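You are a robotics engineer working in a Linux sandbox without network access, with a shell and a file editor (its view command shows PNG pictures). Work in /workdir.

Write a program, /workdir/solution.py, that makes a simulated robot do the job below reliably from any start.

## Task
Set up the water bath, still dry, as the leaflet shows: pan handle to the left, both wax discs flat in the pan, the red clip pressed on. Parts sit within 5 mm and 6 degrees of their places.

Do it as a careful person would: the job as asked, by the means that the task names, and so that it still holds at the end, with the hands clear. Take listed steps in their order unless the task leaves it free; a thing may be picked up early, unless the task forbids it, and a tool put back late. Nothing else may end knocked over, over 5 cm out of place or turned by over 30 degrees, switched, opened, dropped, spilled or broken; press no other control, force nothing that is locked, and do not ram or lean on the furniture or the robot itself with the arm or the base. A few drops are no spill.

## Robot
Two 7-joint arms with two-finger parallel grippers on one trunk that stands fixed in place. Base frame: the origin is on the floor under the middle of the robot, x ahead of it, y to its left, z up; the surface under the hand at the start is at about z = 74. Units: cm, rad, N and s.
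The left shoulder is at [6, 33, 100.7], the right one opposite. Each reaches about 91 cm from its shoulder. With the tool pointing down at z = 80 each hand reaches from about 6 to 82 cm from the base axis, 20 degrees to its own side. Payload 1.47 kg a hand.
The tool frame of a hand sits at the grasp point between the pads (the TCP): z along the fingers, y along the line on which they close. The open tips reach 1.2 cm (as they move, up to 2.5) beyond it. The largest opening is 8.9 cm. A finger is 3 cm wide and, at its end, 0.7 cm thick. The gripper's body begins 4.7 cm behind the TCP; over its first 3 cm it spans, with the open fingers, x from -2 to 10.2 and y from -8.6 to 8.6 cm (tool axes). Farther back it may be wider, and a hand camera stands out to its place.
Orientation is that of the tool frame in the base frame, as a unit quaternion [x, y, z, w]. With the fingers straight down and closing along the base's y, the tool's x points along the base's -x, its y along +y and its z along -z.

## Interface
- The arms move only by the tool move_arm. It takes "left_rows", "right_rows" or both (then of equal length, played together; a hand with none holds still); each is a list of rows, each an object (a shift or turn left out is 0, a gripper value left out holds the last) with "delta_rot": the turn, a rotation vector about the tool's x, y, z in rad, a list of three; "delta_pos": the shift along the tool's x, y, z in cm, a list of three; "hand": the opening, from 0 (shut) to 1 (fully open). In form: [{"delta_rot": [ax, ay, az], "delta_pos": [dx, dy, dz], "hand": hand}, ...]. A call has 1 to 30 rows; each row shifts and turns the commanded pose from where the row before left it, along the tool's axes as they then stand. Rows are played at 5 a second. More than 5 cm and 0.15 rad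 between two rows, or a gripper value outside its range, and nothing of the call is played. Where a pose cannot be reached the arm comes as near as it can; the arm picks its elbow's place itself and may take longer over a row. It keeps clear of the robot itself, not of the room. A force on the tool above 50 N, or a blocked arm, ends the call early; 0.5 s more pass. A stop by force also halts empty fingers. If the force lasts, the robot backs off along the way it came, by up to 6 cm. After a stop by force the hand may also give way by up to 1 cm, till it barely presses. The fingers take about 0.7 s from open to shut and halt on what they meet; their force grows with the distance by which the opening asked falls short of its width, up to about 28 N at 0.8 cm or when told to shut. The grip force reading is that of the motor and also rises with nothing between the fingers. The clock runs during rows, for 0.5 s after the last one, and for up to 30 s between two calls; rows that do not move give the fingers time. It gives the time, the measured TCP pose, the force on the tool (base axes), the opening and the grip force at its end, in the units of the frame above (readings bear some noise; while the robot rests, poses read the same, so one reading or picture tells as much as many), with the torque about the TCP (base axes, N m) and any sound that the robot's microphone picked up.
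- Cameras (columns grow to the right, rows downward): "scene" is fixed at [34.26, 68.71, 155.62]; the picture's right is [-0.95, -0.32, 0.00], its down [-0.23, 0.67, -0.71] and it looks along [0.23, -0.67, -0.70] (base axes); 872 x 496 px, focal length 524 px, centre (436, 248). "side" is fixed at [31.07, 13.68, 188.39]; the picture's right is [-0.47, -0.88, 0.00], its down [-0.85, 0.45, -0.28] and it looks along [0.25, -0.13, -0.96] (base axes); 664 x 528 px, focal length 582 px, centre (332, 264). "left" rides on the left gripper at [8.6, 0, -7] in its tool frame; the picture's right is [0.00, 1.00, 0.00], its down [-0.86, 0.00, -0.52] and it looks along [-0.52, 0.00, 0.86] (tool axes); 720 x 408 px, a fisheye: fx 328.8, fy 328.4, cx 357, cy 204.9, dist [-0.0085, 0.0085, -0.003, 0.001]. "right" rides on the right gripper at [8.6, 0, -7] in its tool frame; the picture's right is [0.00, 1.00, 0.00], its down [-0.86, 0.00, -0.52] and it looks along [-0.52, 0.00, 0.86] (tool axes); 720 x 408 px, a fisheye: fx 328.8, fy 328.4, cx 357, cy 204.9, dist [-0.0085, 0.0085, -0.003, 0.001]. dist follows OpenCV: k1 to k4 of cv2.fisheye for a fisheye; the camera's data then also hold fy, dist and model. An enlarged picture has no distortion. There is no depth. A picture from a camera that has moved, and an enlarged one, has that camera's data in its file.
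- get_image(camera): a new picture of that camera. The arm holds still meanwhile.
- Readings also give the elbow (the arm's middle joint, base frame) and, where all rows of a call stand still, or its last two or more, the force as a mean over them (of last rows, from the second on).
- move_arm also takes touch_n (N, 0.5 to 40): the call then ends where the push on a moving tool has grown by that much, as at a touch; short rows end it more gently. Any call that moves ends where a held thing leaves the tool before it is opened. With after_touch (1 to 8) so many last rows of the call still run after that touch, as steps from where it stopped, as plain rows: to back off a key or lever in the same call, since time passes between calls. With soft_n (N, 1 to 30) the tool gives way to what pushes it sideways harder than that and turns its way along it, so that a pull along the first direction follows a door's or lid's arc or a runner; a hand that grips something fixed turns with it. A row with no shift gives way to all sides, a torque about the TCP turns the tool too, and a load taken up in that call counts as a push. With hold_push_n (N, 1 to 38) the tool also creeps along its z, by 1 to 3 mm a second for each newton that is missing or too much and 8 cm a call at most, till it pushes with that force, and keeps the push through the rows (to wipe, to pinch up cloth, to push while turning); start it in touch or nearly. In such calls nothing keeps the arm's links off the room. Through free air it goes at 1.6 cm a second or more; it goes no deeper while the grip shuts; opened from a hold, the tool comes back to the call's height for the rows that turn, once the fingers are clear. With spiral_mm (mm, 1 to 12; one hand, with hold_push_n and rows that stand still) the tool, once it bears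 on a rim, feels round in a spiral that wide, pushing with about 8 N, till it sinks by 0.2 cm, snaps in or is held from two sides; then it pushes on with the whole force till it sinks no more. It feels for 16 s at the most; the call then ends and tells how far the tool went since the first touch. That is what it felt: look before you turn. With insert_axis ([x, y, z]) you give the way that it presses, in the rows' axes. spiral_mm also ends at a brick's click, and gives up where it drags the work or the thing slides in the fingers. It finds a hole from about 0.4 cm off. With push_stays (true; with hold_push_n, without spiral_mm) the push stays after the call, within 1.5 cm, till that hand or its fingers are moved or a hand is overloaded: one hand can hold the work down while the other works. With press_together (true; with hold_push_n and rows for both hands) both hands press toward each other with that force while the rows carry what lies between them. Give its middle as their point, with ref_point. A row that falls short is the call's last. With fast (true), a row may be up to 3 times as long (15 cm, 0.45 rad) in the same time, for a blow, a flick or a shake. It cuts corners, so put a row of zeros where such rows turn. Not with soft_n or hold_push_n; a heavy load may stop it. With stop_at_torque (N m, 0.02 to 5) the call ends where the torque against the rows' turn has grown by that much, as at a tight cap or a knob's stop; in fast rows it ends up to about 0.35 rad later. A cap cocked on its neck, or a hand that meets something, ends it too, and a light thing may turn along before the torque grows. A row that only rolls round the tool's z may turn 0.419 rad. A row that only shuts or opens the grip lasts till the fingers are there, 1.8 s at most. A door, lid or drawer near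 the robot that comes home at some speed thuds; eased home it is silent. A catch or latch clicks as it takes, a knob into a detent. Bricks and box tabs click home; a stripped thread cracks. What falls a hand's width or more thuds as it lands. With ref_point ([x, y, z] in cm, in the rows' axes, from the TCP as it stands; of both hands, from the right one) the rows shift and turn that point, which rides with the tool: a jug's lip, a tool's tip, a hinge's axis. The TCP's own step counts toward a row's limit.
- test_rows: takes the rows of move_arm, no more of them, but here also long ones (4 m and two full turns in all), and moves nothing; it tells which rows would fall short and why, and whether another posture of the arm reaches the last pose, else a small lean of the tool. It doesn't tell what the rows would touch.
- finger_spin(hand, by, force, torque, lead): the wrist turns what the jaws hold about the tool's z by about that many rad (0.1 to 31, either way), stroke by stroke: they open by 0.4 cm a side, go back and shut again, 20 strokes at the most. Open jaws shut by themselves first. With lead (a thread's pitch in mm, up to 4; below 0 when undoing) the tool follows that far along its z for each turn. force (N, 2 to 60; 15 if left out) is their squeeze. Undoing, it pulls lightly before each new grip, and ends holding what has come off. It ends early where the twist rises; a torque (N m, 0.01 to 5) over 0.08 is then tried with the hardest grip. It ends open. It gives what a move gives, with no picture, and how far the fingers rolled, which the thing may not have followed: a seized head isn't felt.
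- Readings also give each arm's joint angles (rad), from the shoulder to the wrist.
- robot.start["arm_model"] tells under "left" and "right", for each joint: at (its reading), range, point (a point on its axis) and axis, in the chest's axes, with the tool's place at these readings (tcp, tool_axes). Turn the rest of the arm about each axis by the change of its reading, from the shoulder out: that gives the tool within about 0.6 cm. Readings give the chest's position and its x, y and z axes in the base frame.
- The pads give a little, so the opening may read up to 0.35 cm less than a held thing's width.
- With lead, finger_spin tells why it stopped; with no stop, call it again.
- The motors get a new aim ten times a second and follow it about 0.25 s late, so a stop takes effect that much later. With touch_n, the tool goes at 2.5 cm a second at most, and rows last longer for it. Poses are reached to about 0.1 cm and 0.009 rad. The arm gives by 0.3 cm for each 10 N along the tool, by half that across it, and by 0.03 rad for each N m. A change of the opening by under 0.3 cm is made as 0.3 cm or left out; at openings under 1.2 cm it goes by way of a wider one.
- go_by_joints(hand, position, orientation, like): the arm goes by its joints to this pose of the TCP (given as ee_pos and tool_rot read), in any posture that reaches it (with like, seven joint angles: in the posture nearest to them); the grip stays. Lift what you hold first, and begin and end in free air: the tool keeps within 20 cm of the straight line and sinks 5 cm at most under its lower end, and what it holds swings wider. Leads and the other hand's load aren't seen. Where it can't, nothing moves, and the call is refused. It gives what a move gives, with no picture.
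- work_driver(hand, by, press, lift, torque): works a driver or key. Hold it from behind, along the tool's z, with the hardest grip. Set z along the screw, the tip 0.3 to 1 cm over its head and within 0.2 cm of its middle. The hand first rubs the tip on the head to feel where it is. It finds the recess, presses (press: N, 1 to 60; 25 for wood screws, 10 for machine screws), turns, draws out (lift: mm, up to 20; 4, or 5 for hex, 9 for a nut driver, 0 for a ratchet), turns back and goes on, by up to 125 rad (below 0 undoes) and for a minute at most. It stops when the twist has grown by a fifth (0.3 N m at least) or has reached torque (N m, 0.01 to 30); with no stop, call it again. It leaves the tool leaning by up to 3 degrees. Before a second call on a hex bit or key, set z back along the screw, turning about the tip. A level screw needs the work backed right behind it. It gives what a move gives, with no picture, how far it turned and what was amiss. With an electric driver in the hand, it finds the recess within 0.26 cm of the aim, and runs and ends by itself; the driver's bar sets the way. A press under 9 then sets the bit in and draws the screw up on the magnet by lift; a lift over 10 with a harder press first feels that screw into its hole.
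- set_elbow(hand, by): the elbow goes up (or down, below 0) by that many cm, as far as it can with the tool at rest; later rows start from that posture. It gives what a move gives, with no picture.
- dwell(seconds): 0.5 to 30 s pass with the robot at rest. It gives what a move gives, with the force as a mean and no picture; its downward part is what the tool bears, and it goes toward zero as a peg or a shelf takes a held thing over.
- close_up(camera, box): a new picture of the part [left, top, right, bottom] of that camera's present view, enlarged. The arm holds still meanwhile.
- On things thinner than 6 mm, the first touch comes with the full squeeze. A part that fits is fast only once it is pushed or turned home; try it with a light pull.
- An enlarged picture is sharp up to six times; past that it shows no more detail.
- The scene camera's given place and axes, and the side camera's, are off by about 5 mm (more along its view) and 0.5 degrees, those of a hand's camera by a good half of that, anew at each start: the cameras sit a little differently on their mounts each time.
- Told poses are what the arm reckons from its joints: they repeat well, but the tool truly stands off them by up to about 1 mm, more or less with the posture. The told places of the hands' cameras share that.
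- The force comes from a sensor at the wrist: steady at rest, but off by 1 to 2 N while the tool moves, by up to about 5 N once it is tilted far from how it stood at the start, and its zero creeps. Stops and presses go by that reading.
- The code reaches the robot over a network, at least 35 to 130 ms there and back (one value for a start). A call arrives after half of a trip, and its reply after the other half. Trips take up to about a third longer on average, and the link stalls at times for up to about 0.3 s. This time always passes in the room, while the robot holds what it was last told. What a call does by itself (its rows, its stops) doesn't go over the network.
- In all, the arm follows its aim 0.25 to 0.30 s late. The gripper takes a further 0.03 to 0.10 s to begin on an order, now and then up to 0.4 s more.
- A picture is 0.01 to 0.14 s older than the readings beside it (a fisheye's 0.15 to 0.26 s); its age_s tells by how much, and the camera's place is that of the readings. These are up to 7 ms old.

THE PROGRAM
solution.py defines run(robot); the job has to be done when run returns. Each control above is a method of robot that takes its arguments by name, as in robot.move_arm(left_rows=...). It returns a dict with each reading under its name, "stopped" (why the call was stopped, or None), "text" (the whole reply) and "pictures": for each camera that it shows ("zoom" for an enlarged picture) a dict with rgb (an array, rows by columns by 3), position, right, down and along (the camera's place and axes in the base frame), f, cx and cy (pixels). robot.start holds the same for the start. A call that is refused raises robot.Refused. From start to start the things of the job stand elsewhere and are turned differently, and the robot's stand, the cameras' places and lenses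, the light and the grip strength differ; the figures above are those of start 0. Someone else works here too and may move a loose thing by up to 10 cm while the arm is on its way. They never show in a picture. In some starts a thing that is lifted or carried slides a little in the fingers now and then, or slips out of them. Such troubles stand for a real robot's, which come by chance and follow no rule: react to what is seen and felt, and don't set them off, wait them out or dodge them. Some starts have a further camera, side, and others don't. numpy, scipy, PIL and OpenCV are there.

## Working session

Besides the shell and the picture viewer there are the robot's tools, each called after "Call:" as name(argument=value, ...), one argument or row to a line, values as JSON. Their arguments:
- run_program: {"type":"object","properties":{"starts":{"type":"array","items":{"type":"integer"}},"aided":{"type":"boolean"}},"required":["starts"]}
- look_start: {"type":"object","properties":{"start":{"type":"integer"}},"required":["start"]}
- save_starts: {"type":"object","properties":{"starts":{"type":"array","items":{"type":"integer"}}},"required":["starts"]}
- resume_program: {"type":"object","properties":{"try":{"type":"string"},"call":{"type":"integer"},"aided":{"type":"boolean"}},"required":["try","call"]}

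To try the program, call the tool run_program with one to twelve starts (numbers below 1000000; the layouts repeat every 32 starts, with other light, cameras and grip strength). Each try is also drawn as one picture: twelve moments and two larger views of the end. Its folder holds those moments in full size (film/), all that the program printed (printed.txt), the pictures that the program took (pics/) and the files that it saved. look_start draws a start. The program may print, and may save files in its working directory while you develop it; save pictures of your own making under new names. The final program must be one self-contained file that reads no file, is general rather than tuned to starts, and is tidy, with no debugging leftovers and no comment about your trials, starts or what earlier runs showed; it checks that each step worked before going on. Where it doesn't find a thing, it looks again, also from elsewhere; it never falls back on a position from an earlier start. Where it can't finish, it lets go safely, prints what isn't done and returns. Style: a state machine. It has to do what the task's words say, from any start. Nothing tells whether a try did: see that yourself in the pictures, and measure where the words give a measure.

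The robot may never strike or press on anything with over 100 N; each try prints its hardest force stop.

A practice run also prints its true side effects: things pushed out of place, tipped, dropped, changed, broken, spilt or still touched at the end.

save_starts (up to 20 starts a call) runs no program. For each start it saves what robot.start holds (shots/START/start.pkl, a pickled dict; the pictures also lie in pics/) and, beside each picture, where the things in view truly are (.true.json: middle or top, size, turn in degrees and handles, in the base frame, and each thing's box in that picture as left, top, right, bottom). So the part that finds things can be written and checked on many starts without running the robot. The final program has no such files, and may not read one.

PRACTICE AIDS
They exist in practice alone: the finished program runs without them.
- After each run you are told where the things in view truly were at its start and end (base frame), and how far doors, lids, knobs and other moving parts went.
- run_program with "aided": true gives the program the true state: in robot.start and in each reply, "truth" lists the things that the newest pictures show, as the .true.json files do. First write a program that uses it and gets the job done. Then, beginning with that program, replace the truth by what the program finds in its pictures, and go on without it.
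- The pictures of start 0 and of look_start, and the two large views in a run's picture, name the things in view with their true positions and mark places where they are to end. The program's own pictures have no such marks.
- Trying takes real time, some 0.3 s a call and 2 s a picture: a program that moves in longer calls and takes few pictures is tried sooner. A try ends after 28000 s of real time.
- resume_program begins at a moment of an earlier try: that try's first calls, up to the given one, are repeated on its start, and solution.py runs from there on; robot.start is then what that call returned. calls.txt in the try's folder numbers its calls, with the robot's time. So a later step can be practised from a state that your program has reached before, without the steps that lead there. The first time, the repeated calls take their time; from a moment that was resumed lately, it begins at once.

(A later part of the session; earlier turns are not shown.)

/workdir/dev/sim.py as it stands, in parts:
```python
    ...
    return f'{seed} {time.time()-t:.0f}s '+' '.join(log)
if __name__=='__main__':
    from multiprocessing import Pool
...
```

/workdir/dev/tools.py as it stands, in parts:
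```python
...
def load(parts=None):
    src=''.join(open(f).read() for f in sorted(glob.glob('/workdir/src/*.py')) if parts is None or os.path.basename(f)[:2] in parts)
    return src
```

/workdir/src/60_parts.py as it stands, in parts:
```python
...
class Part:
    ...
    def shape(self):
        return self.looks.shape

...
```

```bash
cd /workdir && cat > tmp/chk066.py <<'E'
import numpy as np
# start: centre, pot, trivet, collar, pan, disc, disc, thermometer, clip  (x, y, turn) as told by run_program
R={213:((63,8),(63.2,7.9,-90),(63.2,6.5,-90),(63.1,7.9,-90),(63.0,12.7,-90),(63.2,7.8),(63.0,7.9),(63.0,5.0),(63.0,4.2,-90)),
214:((68,-2),(68.1,-1.9,-90),(68.1,-3.3,-90),(68.1,-1.9,90),(68.4,2.8,-93),(68.1,-2),(68.1,-1.9),(67.9,-4.8),(67.9,-5.7,-93)),
215:((63,-2),(63.1,-1.9,90),(64.3,-1.3,30),(63.1,-2,90),(63,2.9,-90),(63,-2),(63.1,-1.9),(63.1,-4.8),(63.1,-5.7,-90)),
216:((63,8),(63.1,8.1,-89),(63.1,6.8,-89),(63.1,8,90),(63,13,-90),(63.2,8.2),(63,8.2),(63.1,5.3),(63,4.5,-91)),
217:((68,-7),(68.2,-7,-89),(68.2,-8.4,-89),(68.2,-6.9,91),(68.1,-2.2,-90),(68,-7),(68.2,-7),(68.2,-9.9),(68.2,-10.8,-91)),
218:((68,-2),(68.1,-2,-90),(66.9,-1.3,150),(68.1,-1.9,90),(68.1,2.9,-91),(68,-2),(68.1,-1.9),(68.1,-4.9),(68,-5.7,-90)),
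219:((68,3),(68,3.1,90),(68,1.8,-90),(68,3,-90),(68,7.7,-91),(68,2.8),(68,2.9),(67.9,.1),(67.8,-.8,-91)),
220:((63,3),(63,3.1,-90),(61.8,3.8,151),(63,3.1,-90),(63.1,7.9,-90),(63,3.1),(62.9,3.2),(63.1,.2),(63,-.6,-92)),
221:((63,3),(63.1,3,90),(61.8,3.7,150),(63.1,2.9,-90),(63.2,7.8,-92),(63.1,3),(63.2,2.9),(63,0),(63,-.8,-92)),
222:((63,-2),(63.1,-1.9,-90),(64.3,-1.2,30),(63,-2,90),(63.1,2.9,-90),(63,-2.1),(62.9,-2),(63.1,-4.7),(63.1,-5.7,-90)),
223:((63,8),(63.1,8.1,-90),(61.9,8.8,150),(63,8.1,90),(63.2,12.8,-90),(63.3,8),(63.2,8.1),(63.2,5.1),(63.1,4.3,-91)),
224:((63,-7),(63,-6.9,90),(63,-8.3,-90),(63,-7,-90),(63,-2.1,-91),(63,-6.9),(63,-7),(62.9,-9.7),(62.8,-10.6,-91))}
for s,(c,pot,tri,col,pan,d1,d2,th,cl) in R.items():
    c=np.array(c); a=np.radians(round((tri[2]-30)/120)*120+30)
    e=[np.linalg.norm(np.array(p[:2])-c-o) for p,o in((pot,0),(tri,1.45*np.array([np.cos(a),np.sin(a)])),(col,0),(pan,(0,4.87)),(d1,0),(d2,0),(th,(0,-2.84)),(cl,(0,-3.67)))]
    t=[abs(abs(pot[2])-90),abs(tri[2]-np.degrees(a)),abs(abs(col[2])-90),abs(pan[2]+90),abs(cl[2]+90)]
    print(s,'worst cm %.2f'%max(e),'worst deg %.0f'%max(t))
E
python3 tmp/chk066.py; for s in 213 214 216 217 220 222 224; do echo $s; cat runs/066_start$s/printed.txt; done; ls runs/066_start217; ls runs/066_start217/film
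```

```text
213 worst cm 0.28 worst deg 0
214 worst cm 0.41 worst deg 3
215 worst cm 0.14 worst deg 0
216 worst cm 0.28 worst deg 1
217 worst cm 0.24 worst deg 1
218 worst cm 0.16 worst deg 1
219 worst cm 0.25 worst deg 1
220 worst cm 0.22 worst deg 2
221 worst cm 0.22 worst deg 2
222 worst cm 0.17 worst deg 0
223 worst cm 0.30 worst deg 1
224 worst cm 0.21 worst deg 1
213
pick: the collar is not seen in the fingers
The water bath is set up.
214
place: the clip catches on its way down
The water bath is set up.
216
check: the clip is not where it was
The water bath is set up.
217
carry: the right arm stopped in row 3 (right hand): the held thing left the tool; the commanded pose is now the measured one
pick: the fingers met something on their way to the lower wax disc
The water bath is set up.
220
pick: the pot is not seen in the fingers
pick: the collar is not where it was
The water bath is set up.
222
pick: the fingers missed the clip
The water bath is set up.
224
pick: the left arm stopped in row 6 (left hand): the held thing left the tool; the commanded pose is now the measured one
The water bath is set up.
calls.txt
film
film.png
pics
printed.txt
solution.py
00_0s.png
01_38s.png
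02_80s.png
03_137s.png
04_215s.png
05_268s.png
06_375s.png
07_495s.png
08_681s.png
09_933s.png
10_1038s.png
11_1187s.png
```

View /workdir/runs/066_start217/film.png

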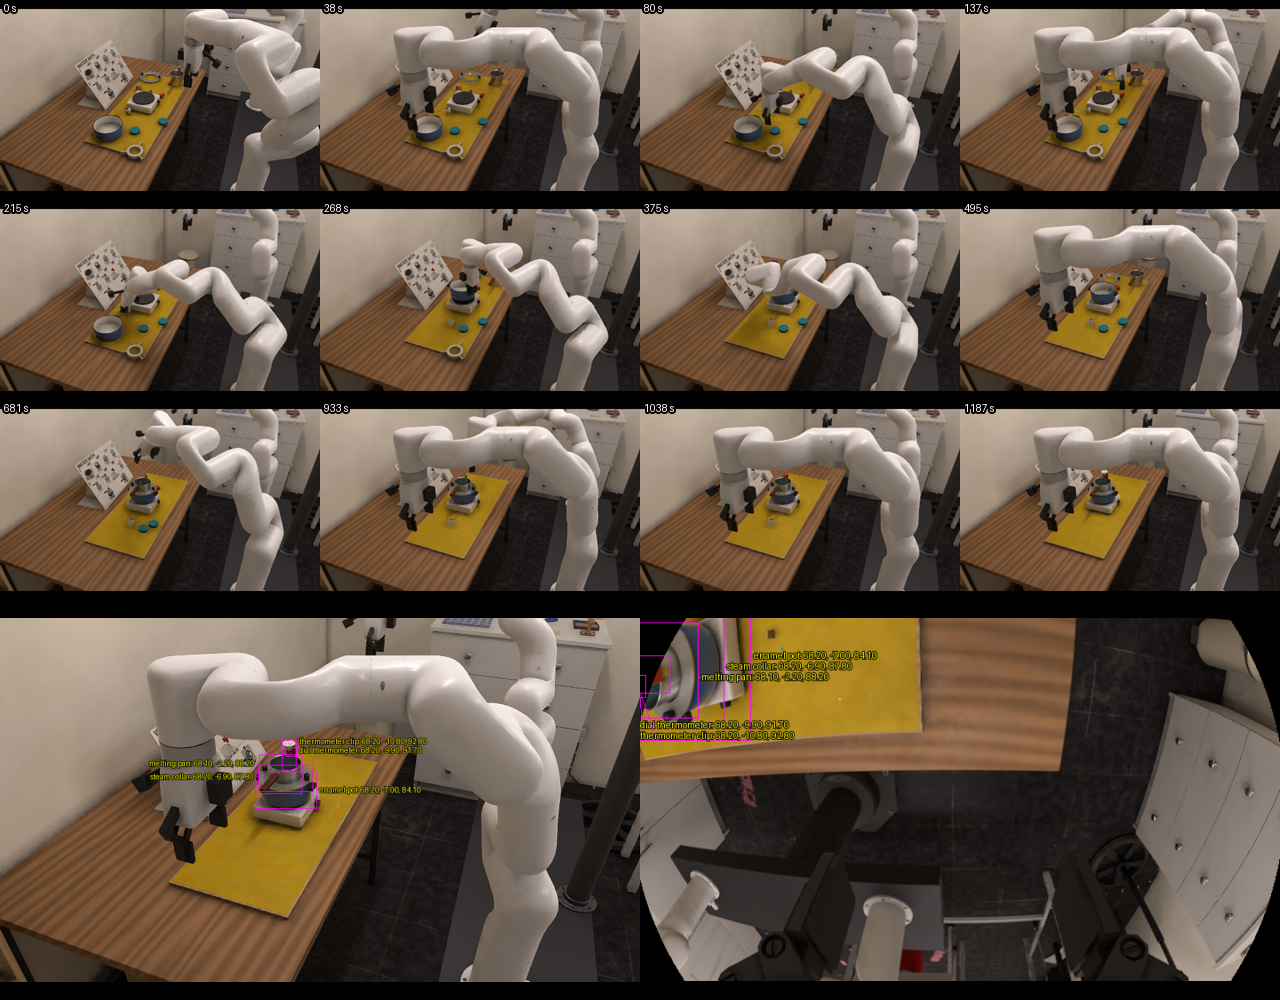

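```bash
cd /workdir && cat > tmp/sheet.py <<'E'
import sys,glob,os,cv2,numpy as np,json
def pics(d):
    fs=[f for f in glob.glob(f'runs/{d}/pics/*_zoom.png')]
    return sorted(fs,key=lambda f:int(os.path.basename(f).split('_')[0]))
def sheet(fs,out,w=200,cols=10):
    ims=[]
    for f in fs:
        im=cv2.imread(f); k=w/max(im.shape[:2]); im=cv2.resize(im,None,fx=k,fy=k,interpolation=cv2.INTER_AREA)
        c=np.zeros((w,w,3),np.uint8); c[:im.shape[0],:im.shape[1]]=im[:w,:w]
        cv2.putText(c,f.split('start')[1].split('/')[0]+':'+os.path.basename(f).split('_')[0],(2,14),0,.5,(0,0,255),2); ims.append(c)
    while len(ims)%cols: ims.append(np.zeros((w,w,3),np.uint8))
    cv2.imwrite(out,np.vstack([np.hstack(ims[i:i+cols]) for i in range(0,len(ims),cols)]))
if __name__=='__main__':
    for s in range(213,225):
        fs=pics(f'066_start{s}'); full=[]
        for i,f in enumerate(fs):
            j=json.load(open(f[:-4]+'.json')); full.append((i,j.get('f')))
        print(s,len(fs),[i for i,f in full if f and f<480])
E
python3 tmp/sheet.py; head -c 600 runs/066_start217/pics/$(ls runs/066_start217/pics | grep zoom.json | head -1)
```

```text
213 130 [0, 2, 3, 4, 6, 7, 20, 21, 22, 23, 24, 30, 31, 32, 33, 38, 39, 40, 41, 42, 43, 44, 45, 54, 55, 56, 57, 58, 63, 64, 65, 67]
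214 130 [0, 2, 3, 4, 6, 7, 20, 21, 22, 23, 24, 30, 31, 32, 33, 38, 39, 40, 41, 42, 47, 48, 49, 51, 59, 67, 69, 79, 82, 83, 84, 85, 86, 87]
215 116 [0, 2, 3, 4, 6, 7, 20, 21, 22, 23, 24, 25, 26, 32, 33, 34, 35, 41, 42, 43, 44, 45, 46, 51, 52, 53, 55, 57, 65, 73]
216 124 [0, 2, 3, 4, 6, 7, 20, 21, 22, 23, 24, 30, 31, 32, 33, 38, 39, 40, 41, 42, 47, 48, 49, 51, 59, 67, 76, 77, 78, 79, 80, 81]
217 141 [0, 2, 3, 4, 6, 7, 24, 25, 26, 27, 28, 34, 35, 36, 37, 42, 43, 44, 45, 46, 47, 48, 49, 56, 57, 58, 59, 60, 75, 76, 77, 78, 79, 80, 90, 98]
218 127 [0, 2, 3, 4, 6, 7, 24, 25, 26, 27, 28, 34, 35, 36, 37, 42, 43, 44, 45, 46, 61, 62, 63, 64, 65, 66, 76, 84]
219 108 [0, 2, 3, 4, 6, 7, 16, 17, 18, 19, 20, 26, 27, 28, 29, 34, 35, 36, 37, 38, 43, 44, 45, 47, 55, 63, 77]
220 135 [0, 2, 3, 4, 6, 7, 20, 21, 22, 23, 24, 25, 26, 27, 30, 31, 32, 33, 34, 42, 48, 49, 50, 51, 52, 53, 54, 62, 63, 64, 65, 71, 72, 74, 82, 90, 92, 104]
221 121 [0, 2, 3, 4, 6, 7, 13, 14, 15, 16, 17, 18, 29, 30, 31, 32, 33, 39, 40, 41, 42, 47, 48, 49, 50, 51, 68, 76, 78, 80, 90]
222 111 [0, 2, 3, 4, 6, 7, 13, 14, 15, 16, 17, 18, 25, 26, 27, 28, 29, 35, 36, 37, 38, 43, 44, 45, 46, 47]
223 113 [0, 2, 3, 4, 6, 7, 12, 13, 14, 15, 16, 17, 18, 21, 22, 23, 24, 25, 31, 32, 33, 34, 40, 41, 42, 43, 60, 68, 82]
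224 119 [0, 2, 3, 4, 6, 7, 20, 21, 22, 23, 24, 30, 31, 32, 33, 34, 35, 41, 42, 43, 44, 49, 50, 51, 52, 53, 54, 55, 72, 80]
{"position": [66.38, 39.99, 124.78], "right": [-0.0003, -1.0, 0.0006], "down": [-0.9871, 0.0004, 0.16], "along": [-0.16, -0.0006, -0.9871], "f": 472.9, "cx": 361.1, "cy": 322.6, "age_s": 0.188}
```

```bash
cd /workdir && python3 - <<'E'
import sys; sys.path.insert(0,'tmp')
from sheet import *
P=lambda s,a,b:pics(f'066_start{s}')[a:b]
sheet(P(213,36,46)+P(217,42,52)+P(217,71,81)+P(220,19,29)+P(224,44,54),'tmp/m1.png')
sheet(P(214,70,100)+P(216,72,82)+P(222,75,95),'tmp/m2.png')
E
```

```text
(no output)
```

View /workdir/tmp/m1.png

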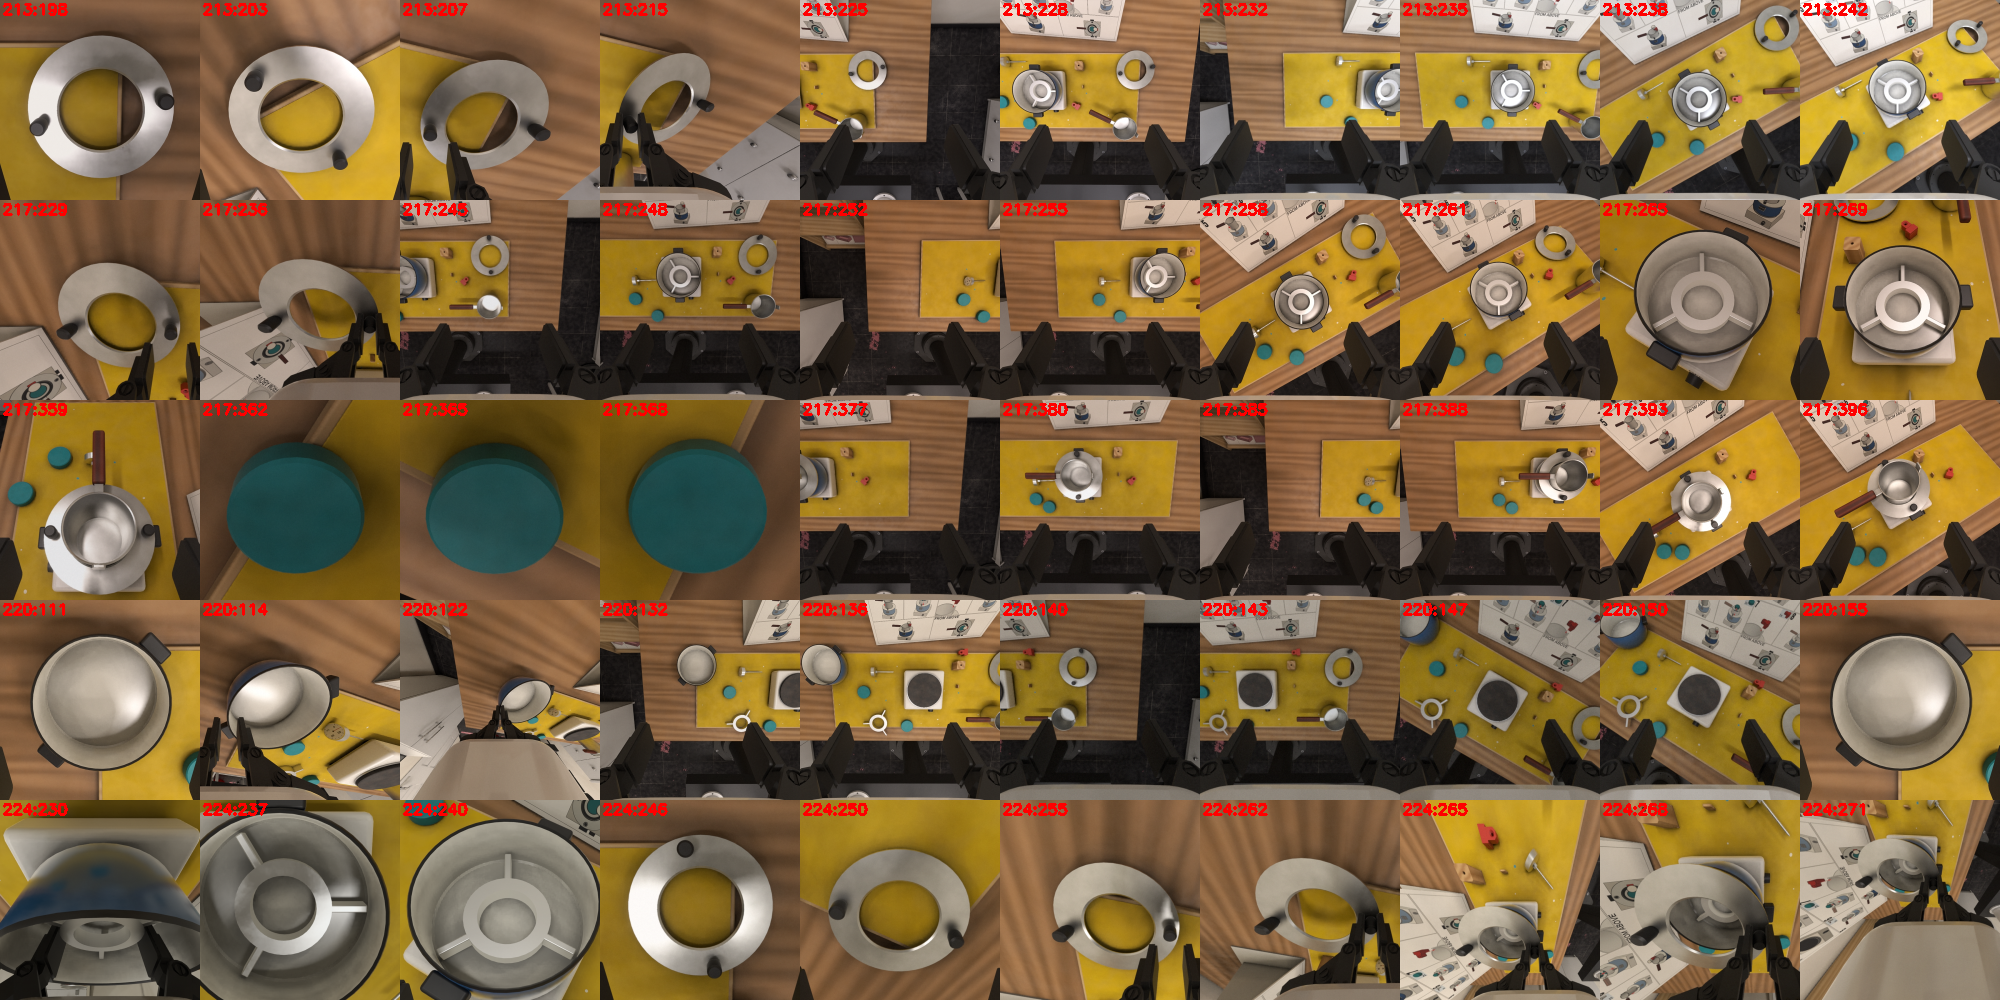

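View /workdir/tmp/m2.png

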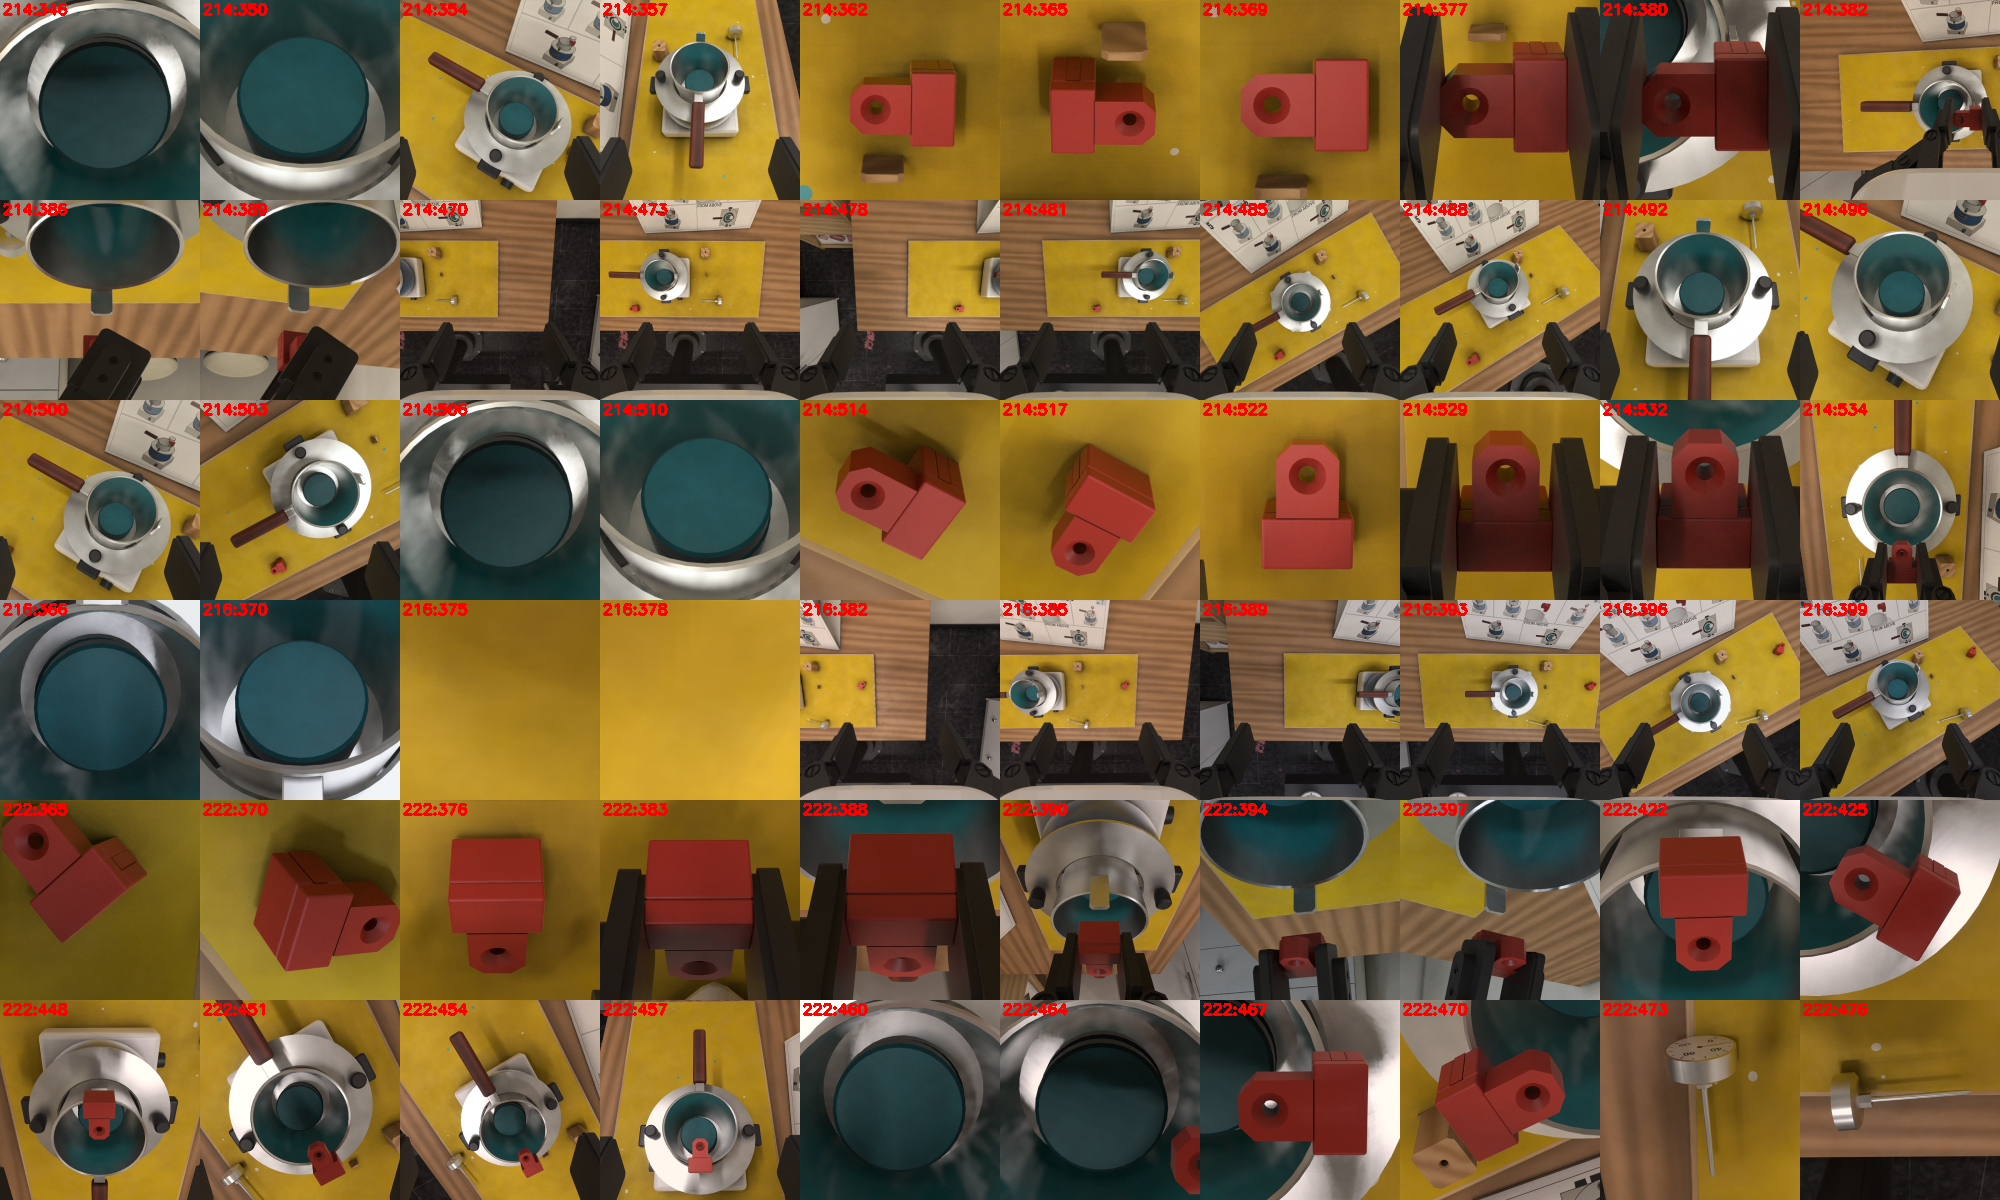

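```bash
cd /workdir && python3 - <<'E'
import sys; sys.path.insert(0,'tmp')
from sheet import *
P=lambda s,a,b:pics(f'066_start{s}')[a:b]
sheet(P(216,0,20)+P(224,22,42)+P(222,8,18),'tmp/m1.png')
E
```

```text
(no output)
```

View /workdir/tmp/m1.png

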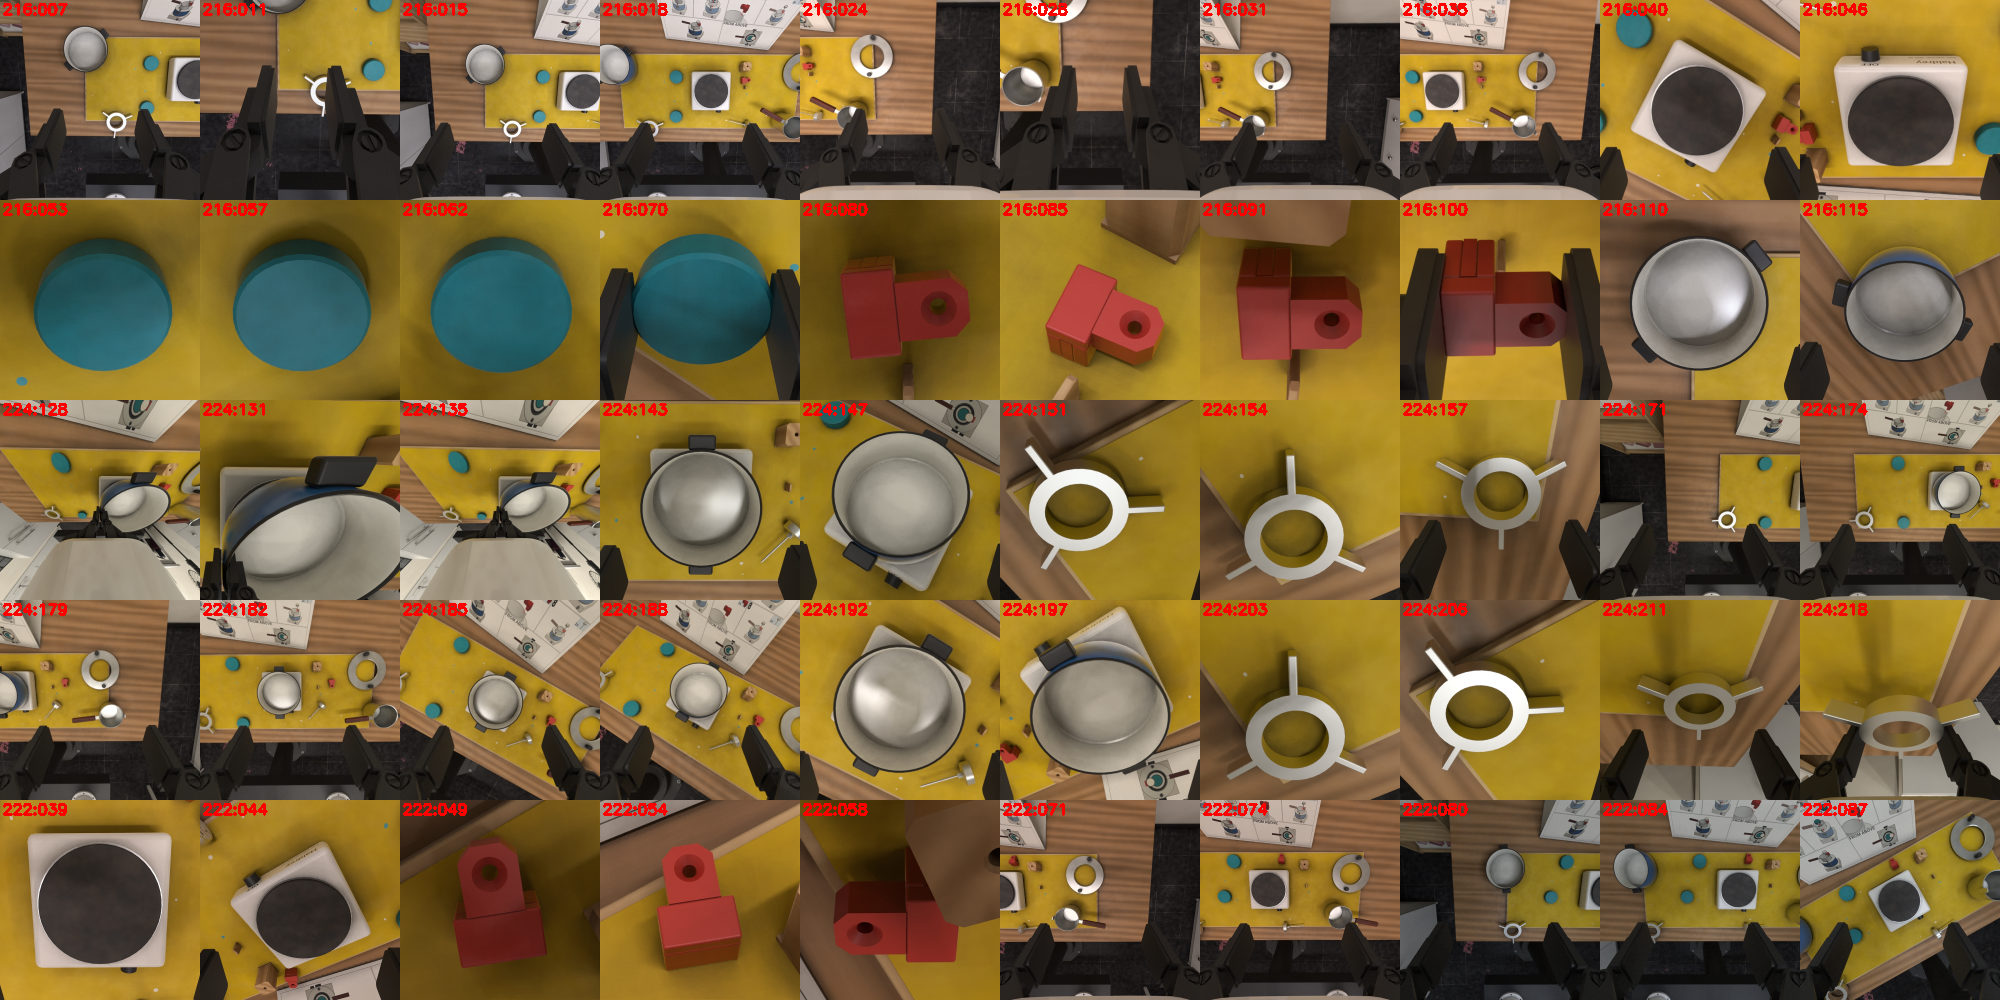

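```bash
cd /workdir && ls runs/066_start216/film && python3 - <<'E'
import cv2,glob,numpy as np,json,sys,os
sys.path.insert(0,'tmp')
from sheet import *
fs=sorted(glob.glob('runs/066_start216/film/*.png'))
ims=[cv2.imread(f) for f in fs]; print(ims[0].shape)
h,w=ims[0].shape[:2]
cr=[cv2.resize(im[int(h*.15):int(h*.85),int(w*.2):int(w*.75)],None,fx=1.0,fy=1.0) for im in ims]
for c,f in zip(cr,fs): cv2.putText(c,os.path.basename(f),(2,14),0,.5,(0,0,255),2)
cv2.imwrite('tmp/m1.png',np.vstack([np.hstack(cr[i:i+4]) for i in range(0,12,4)]))
sheet(pics('066_start216')[20:70],'tmp/m2.png')
for f in pics('066_start216')[74:76]:
    print(json.load(open(f[:-4]+'.json')))
E
```

```text
00_0s.png
01_26s.png
02_87s.png
03_130s.png
04_183s.png
05_235s.png
06_334s.png
07_417s.png
08_576s.png
09_713s.png
10_930s.png
11_987s.png
(400, 640, 3)
{'position': [74.3, -11.22, 91.83], 'right': [0.4972, -0.8676, -0.0068], 'down': [-0.7418, -0.4292, 0.5153], 'along': [-0.45, -0.2512, -0.857], 'f': 2232.1, 'cx': 366.9, 'cy': 324.0, 'age_s': 0.252}
{'position': [70.9, -23.91, 91.7], 'right': [-0.8649, -0.502, 0.0024], 'down': [-0.4289, 0.7414, 0.5161], 'along': [-0.2608, 0.4453, -0.8565], 'f': 2299.0, 'cx': 334.7, 'cy': 312.1, 'age_s': 0.26}
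```

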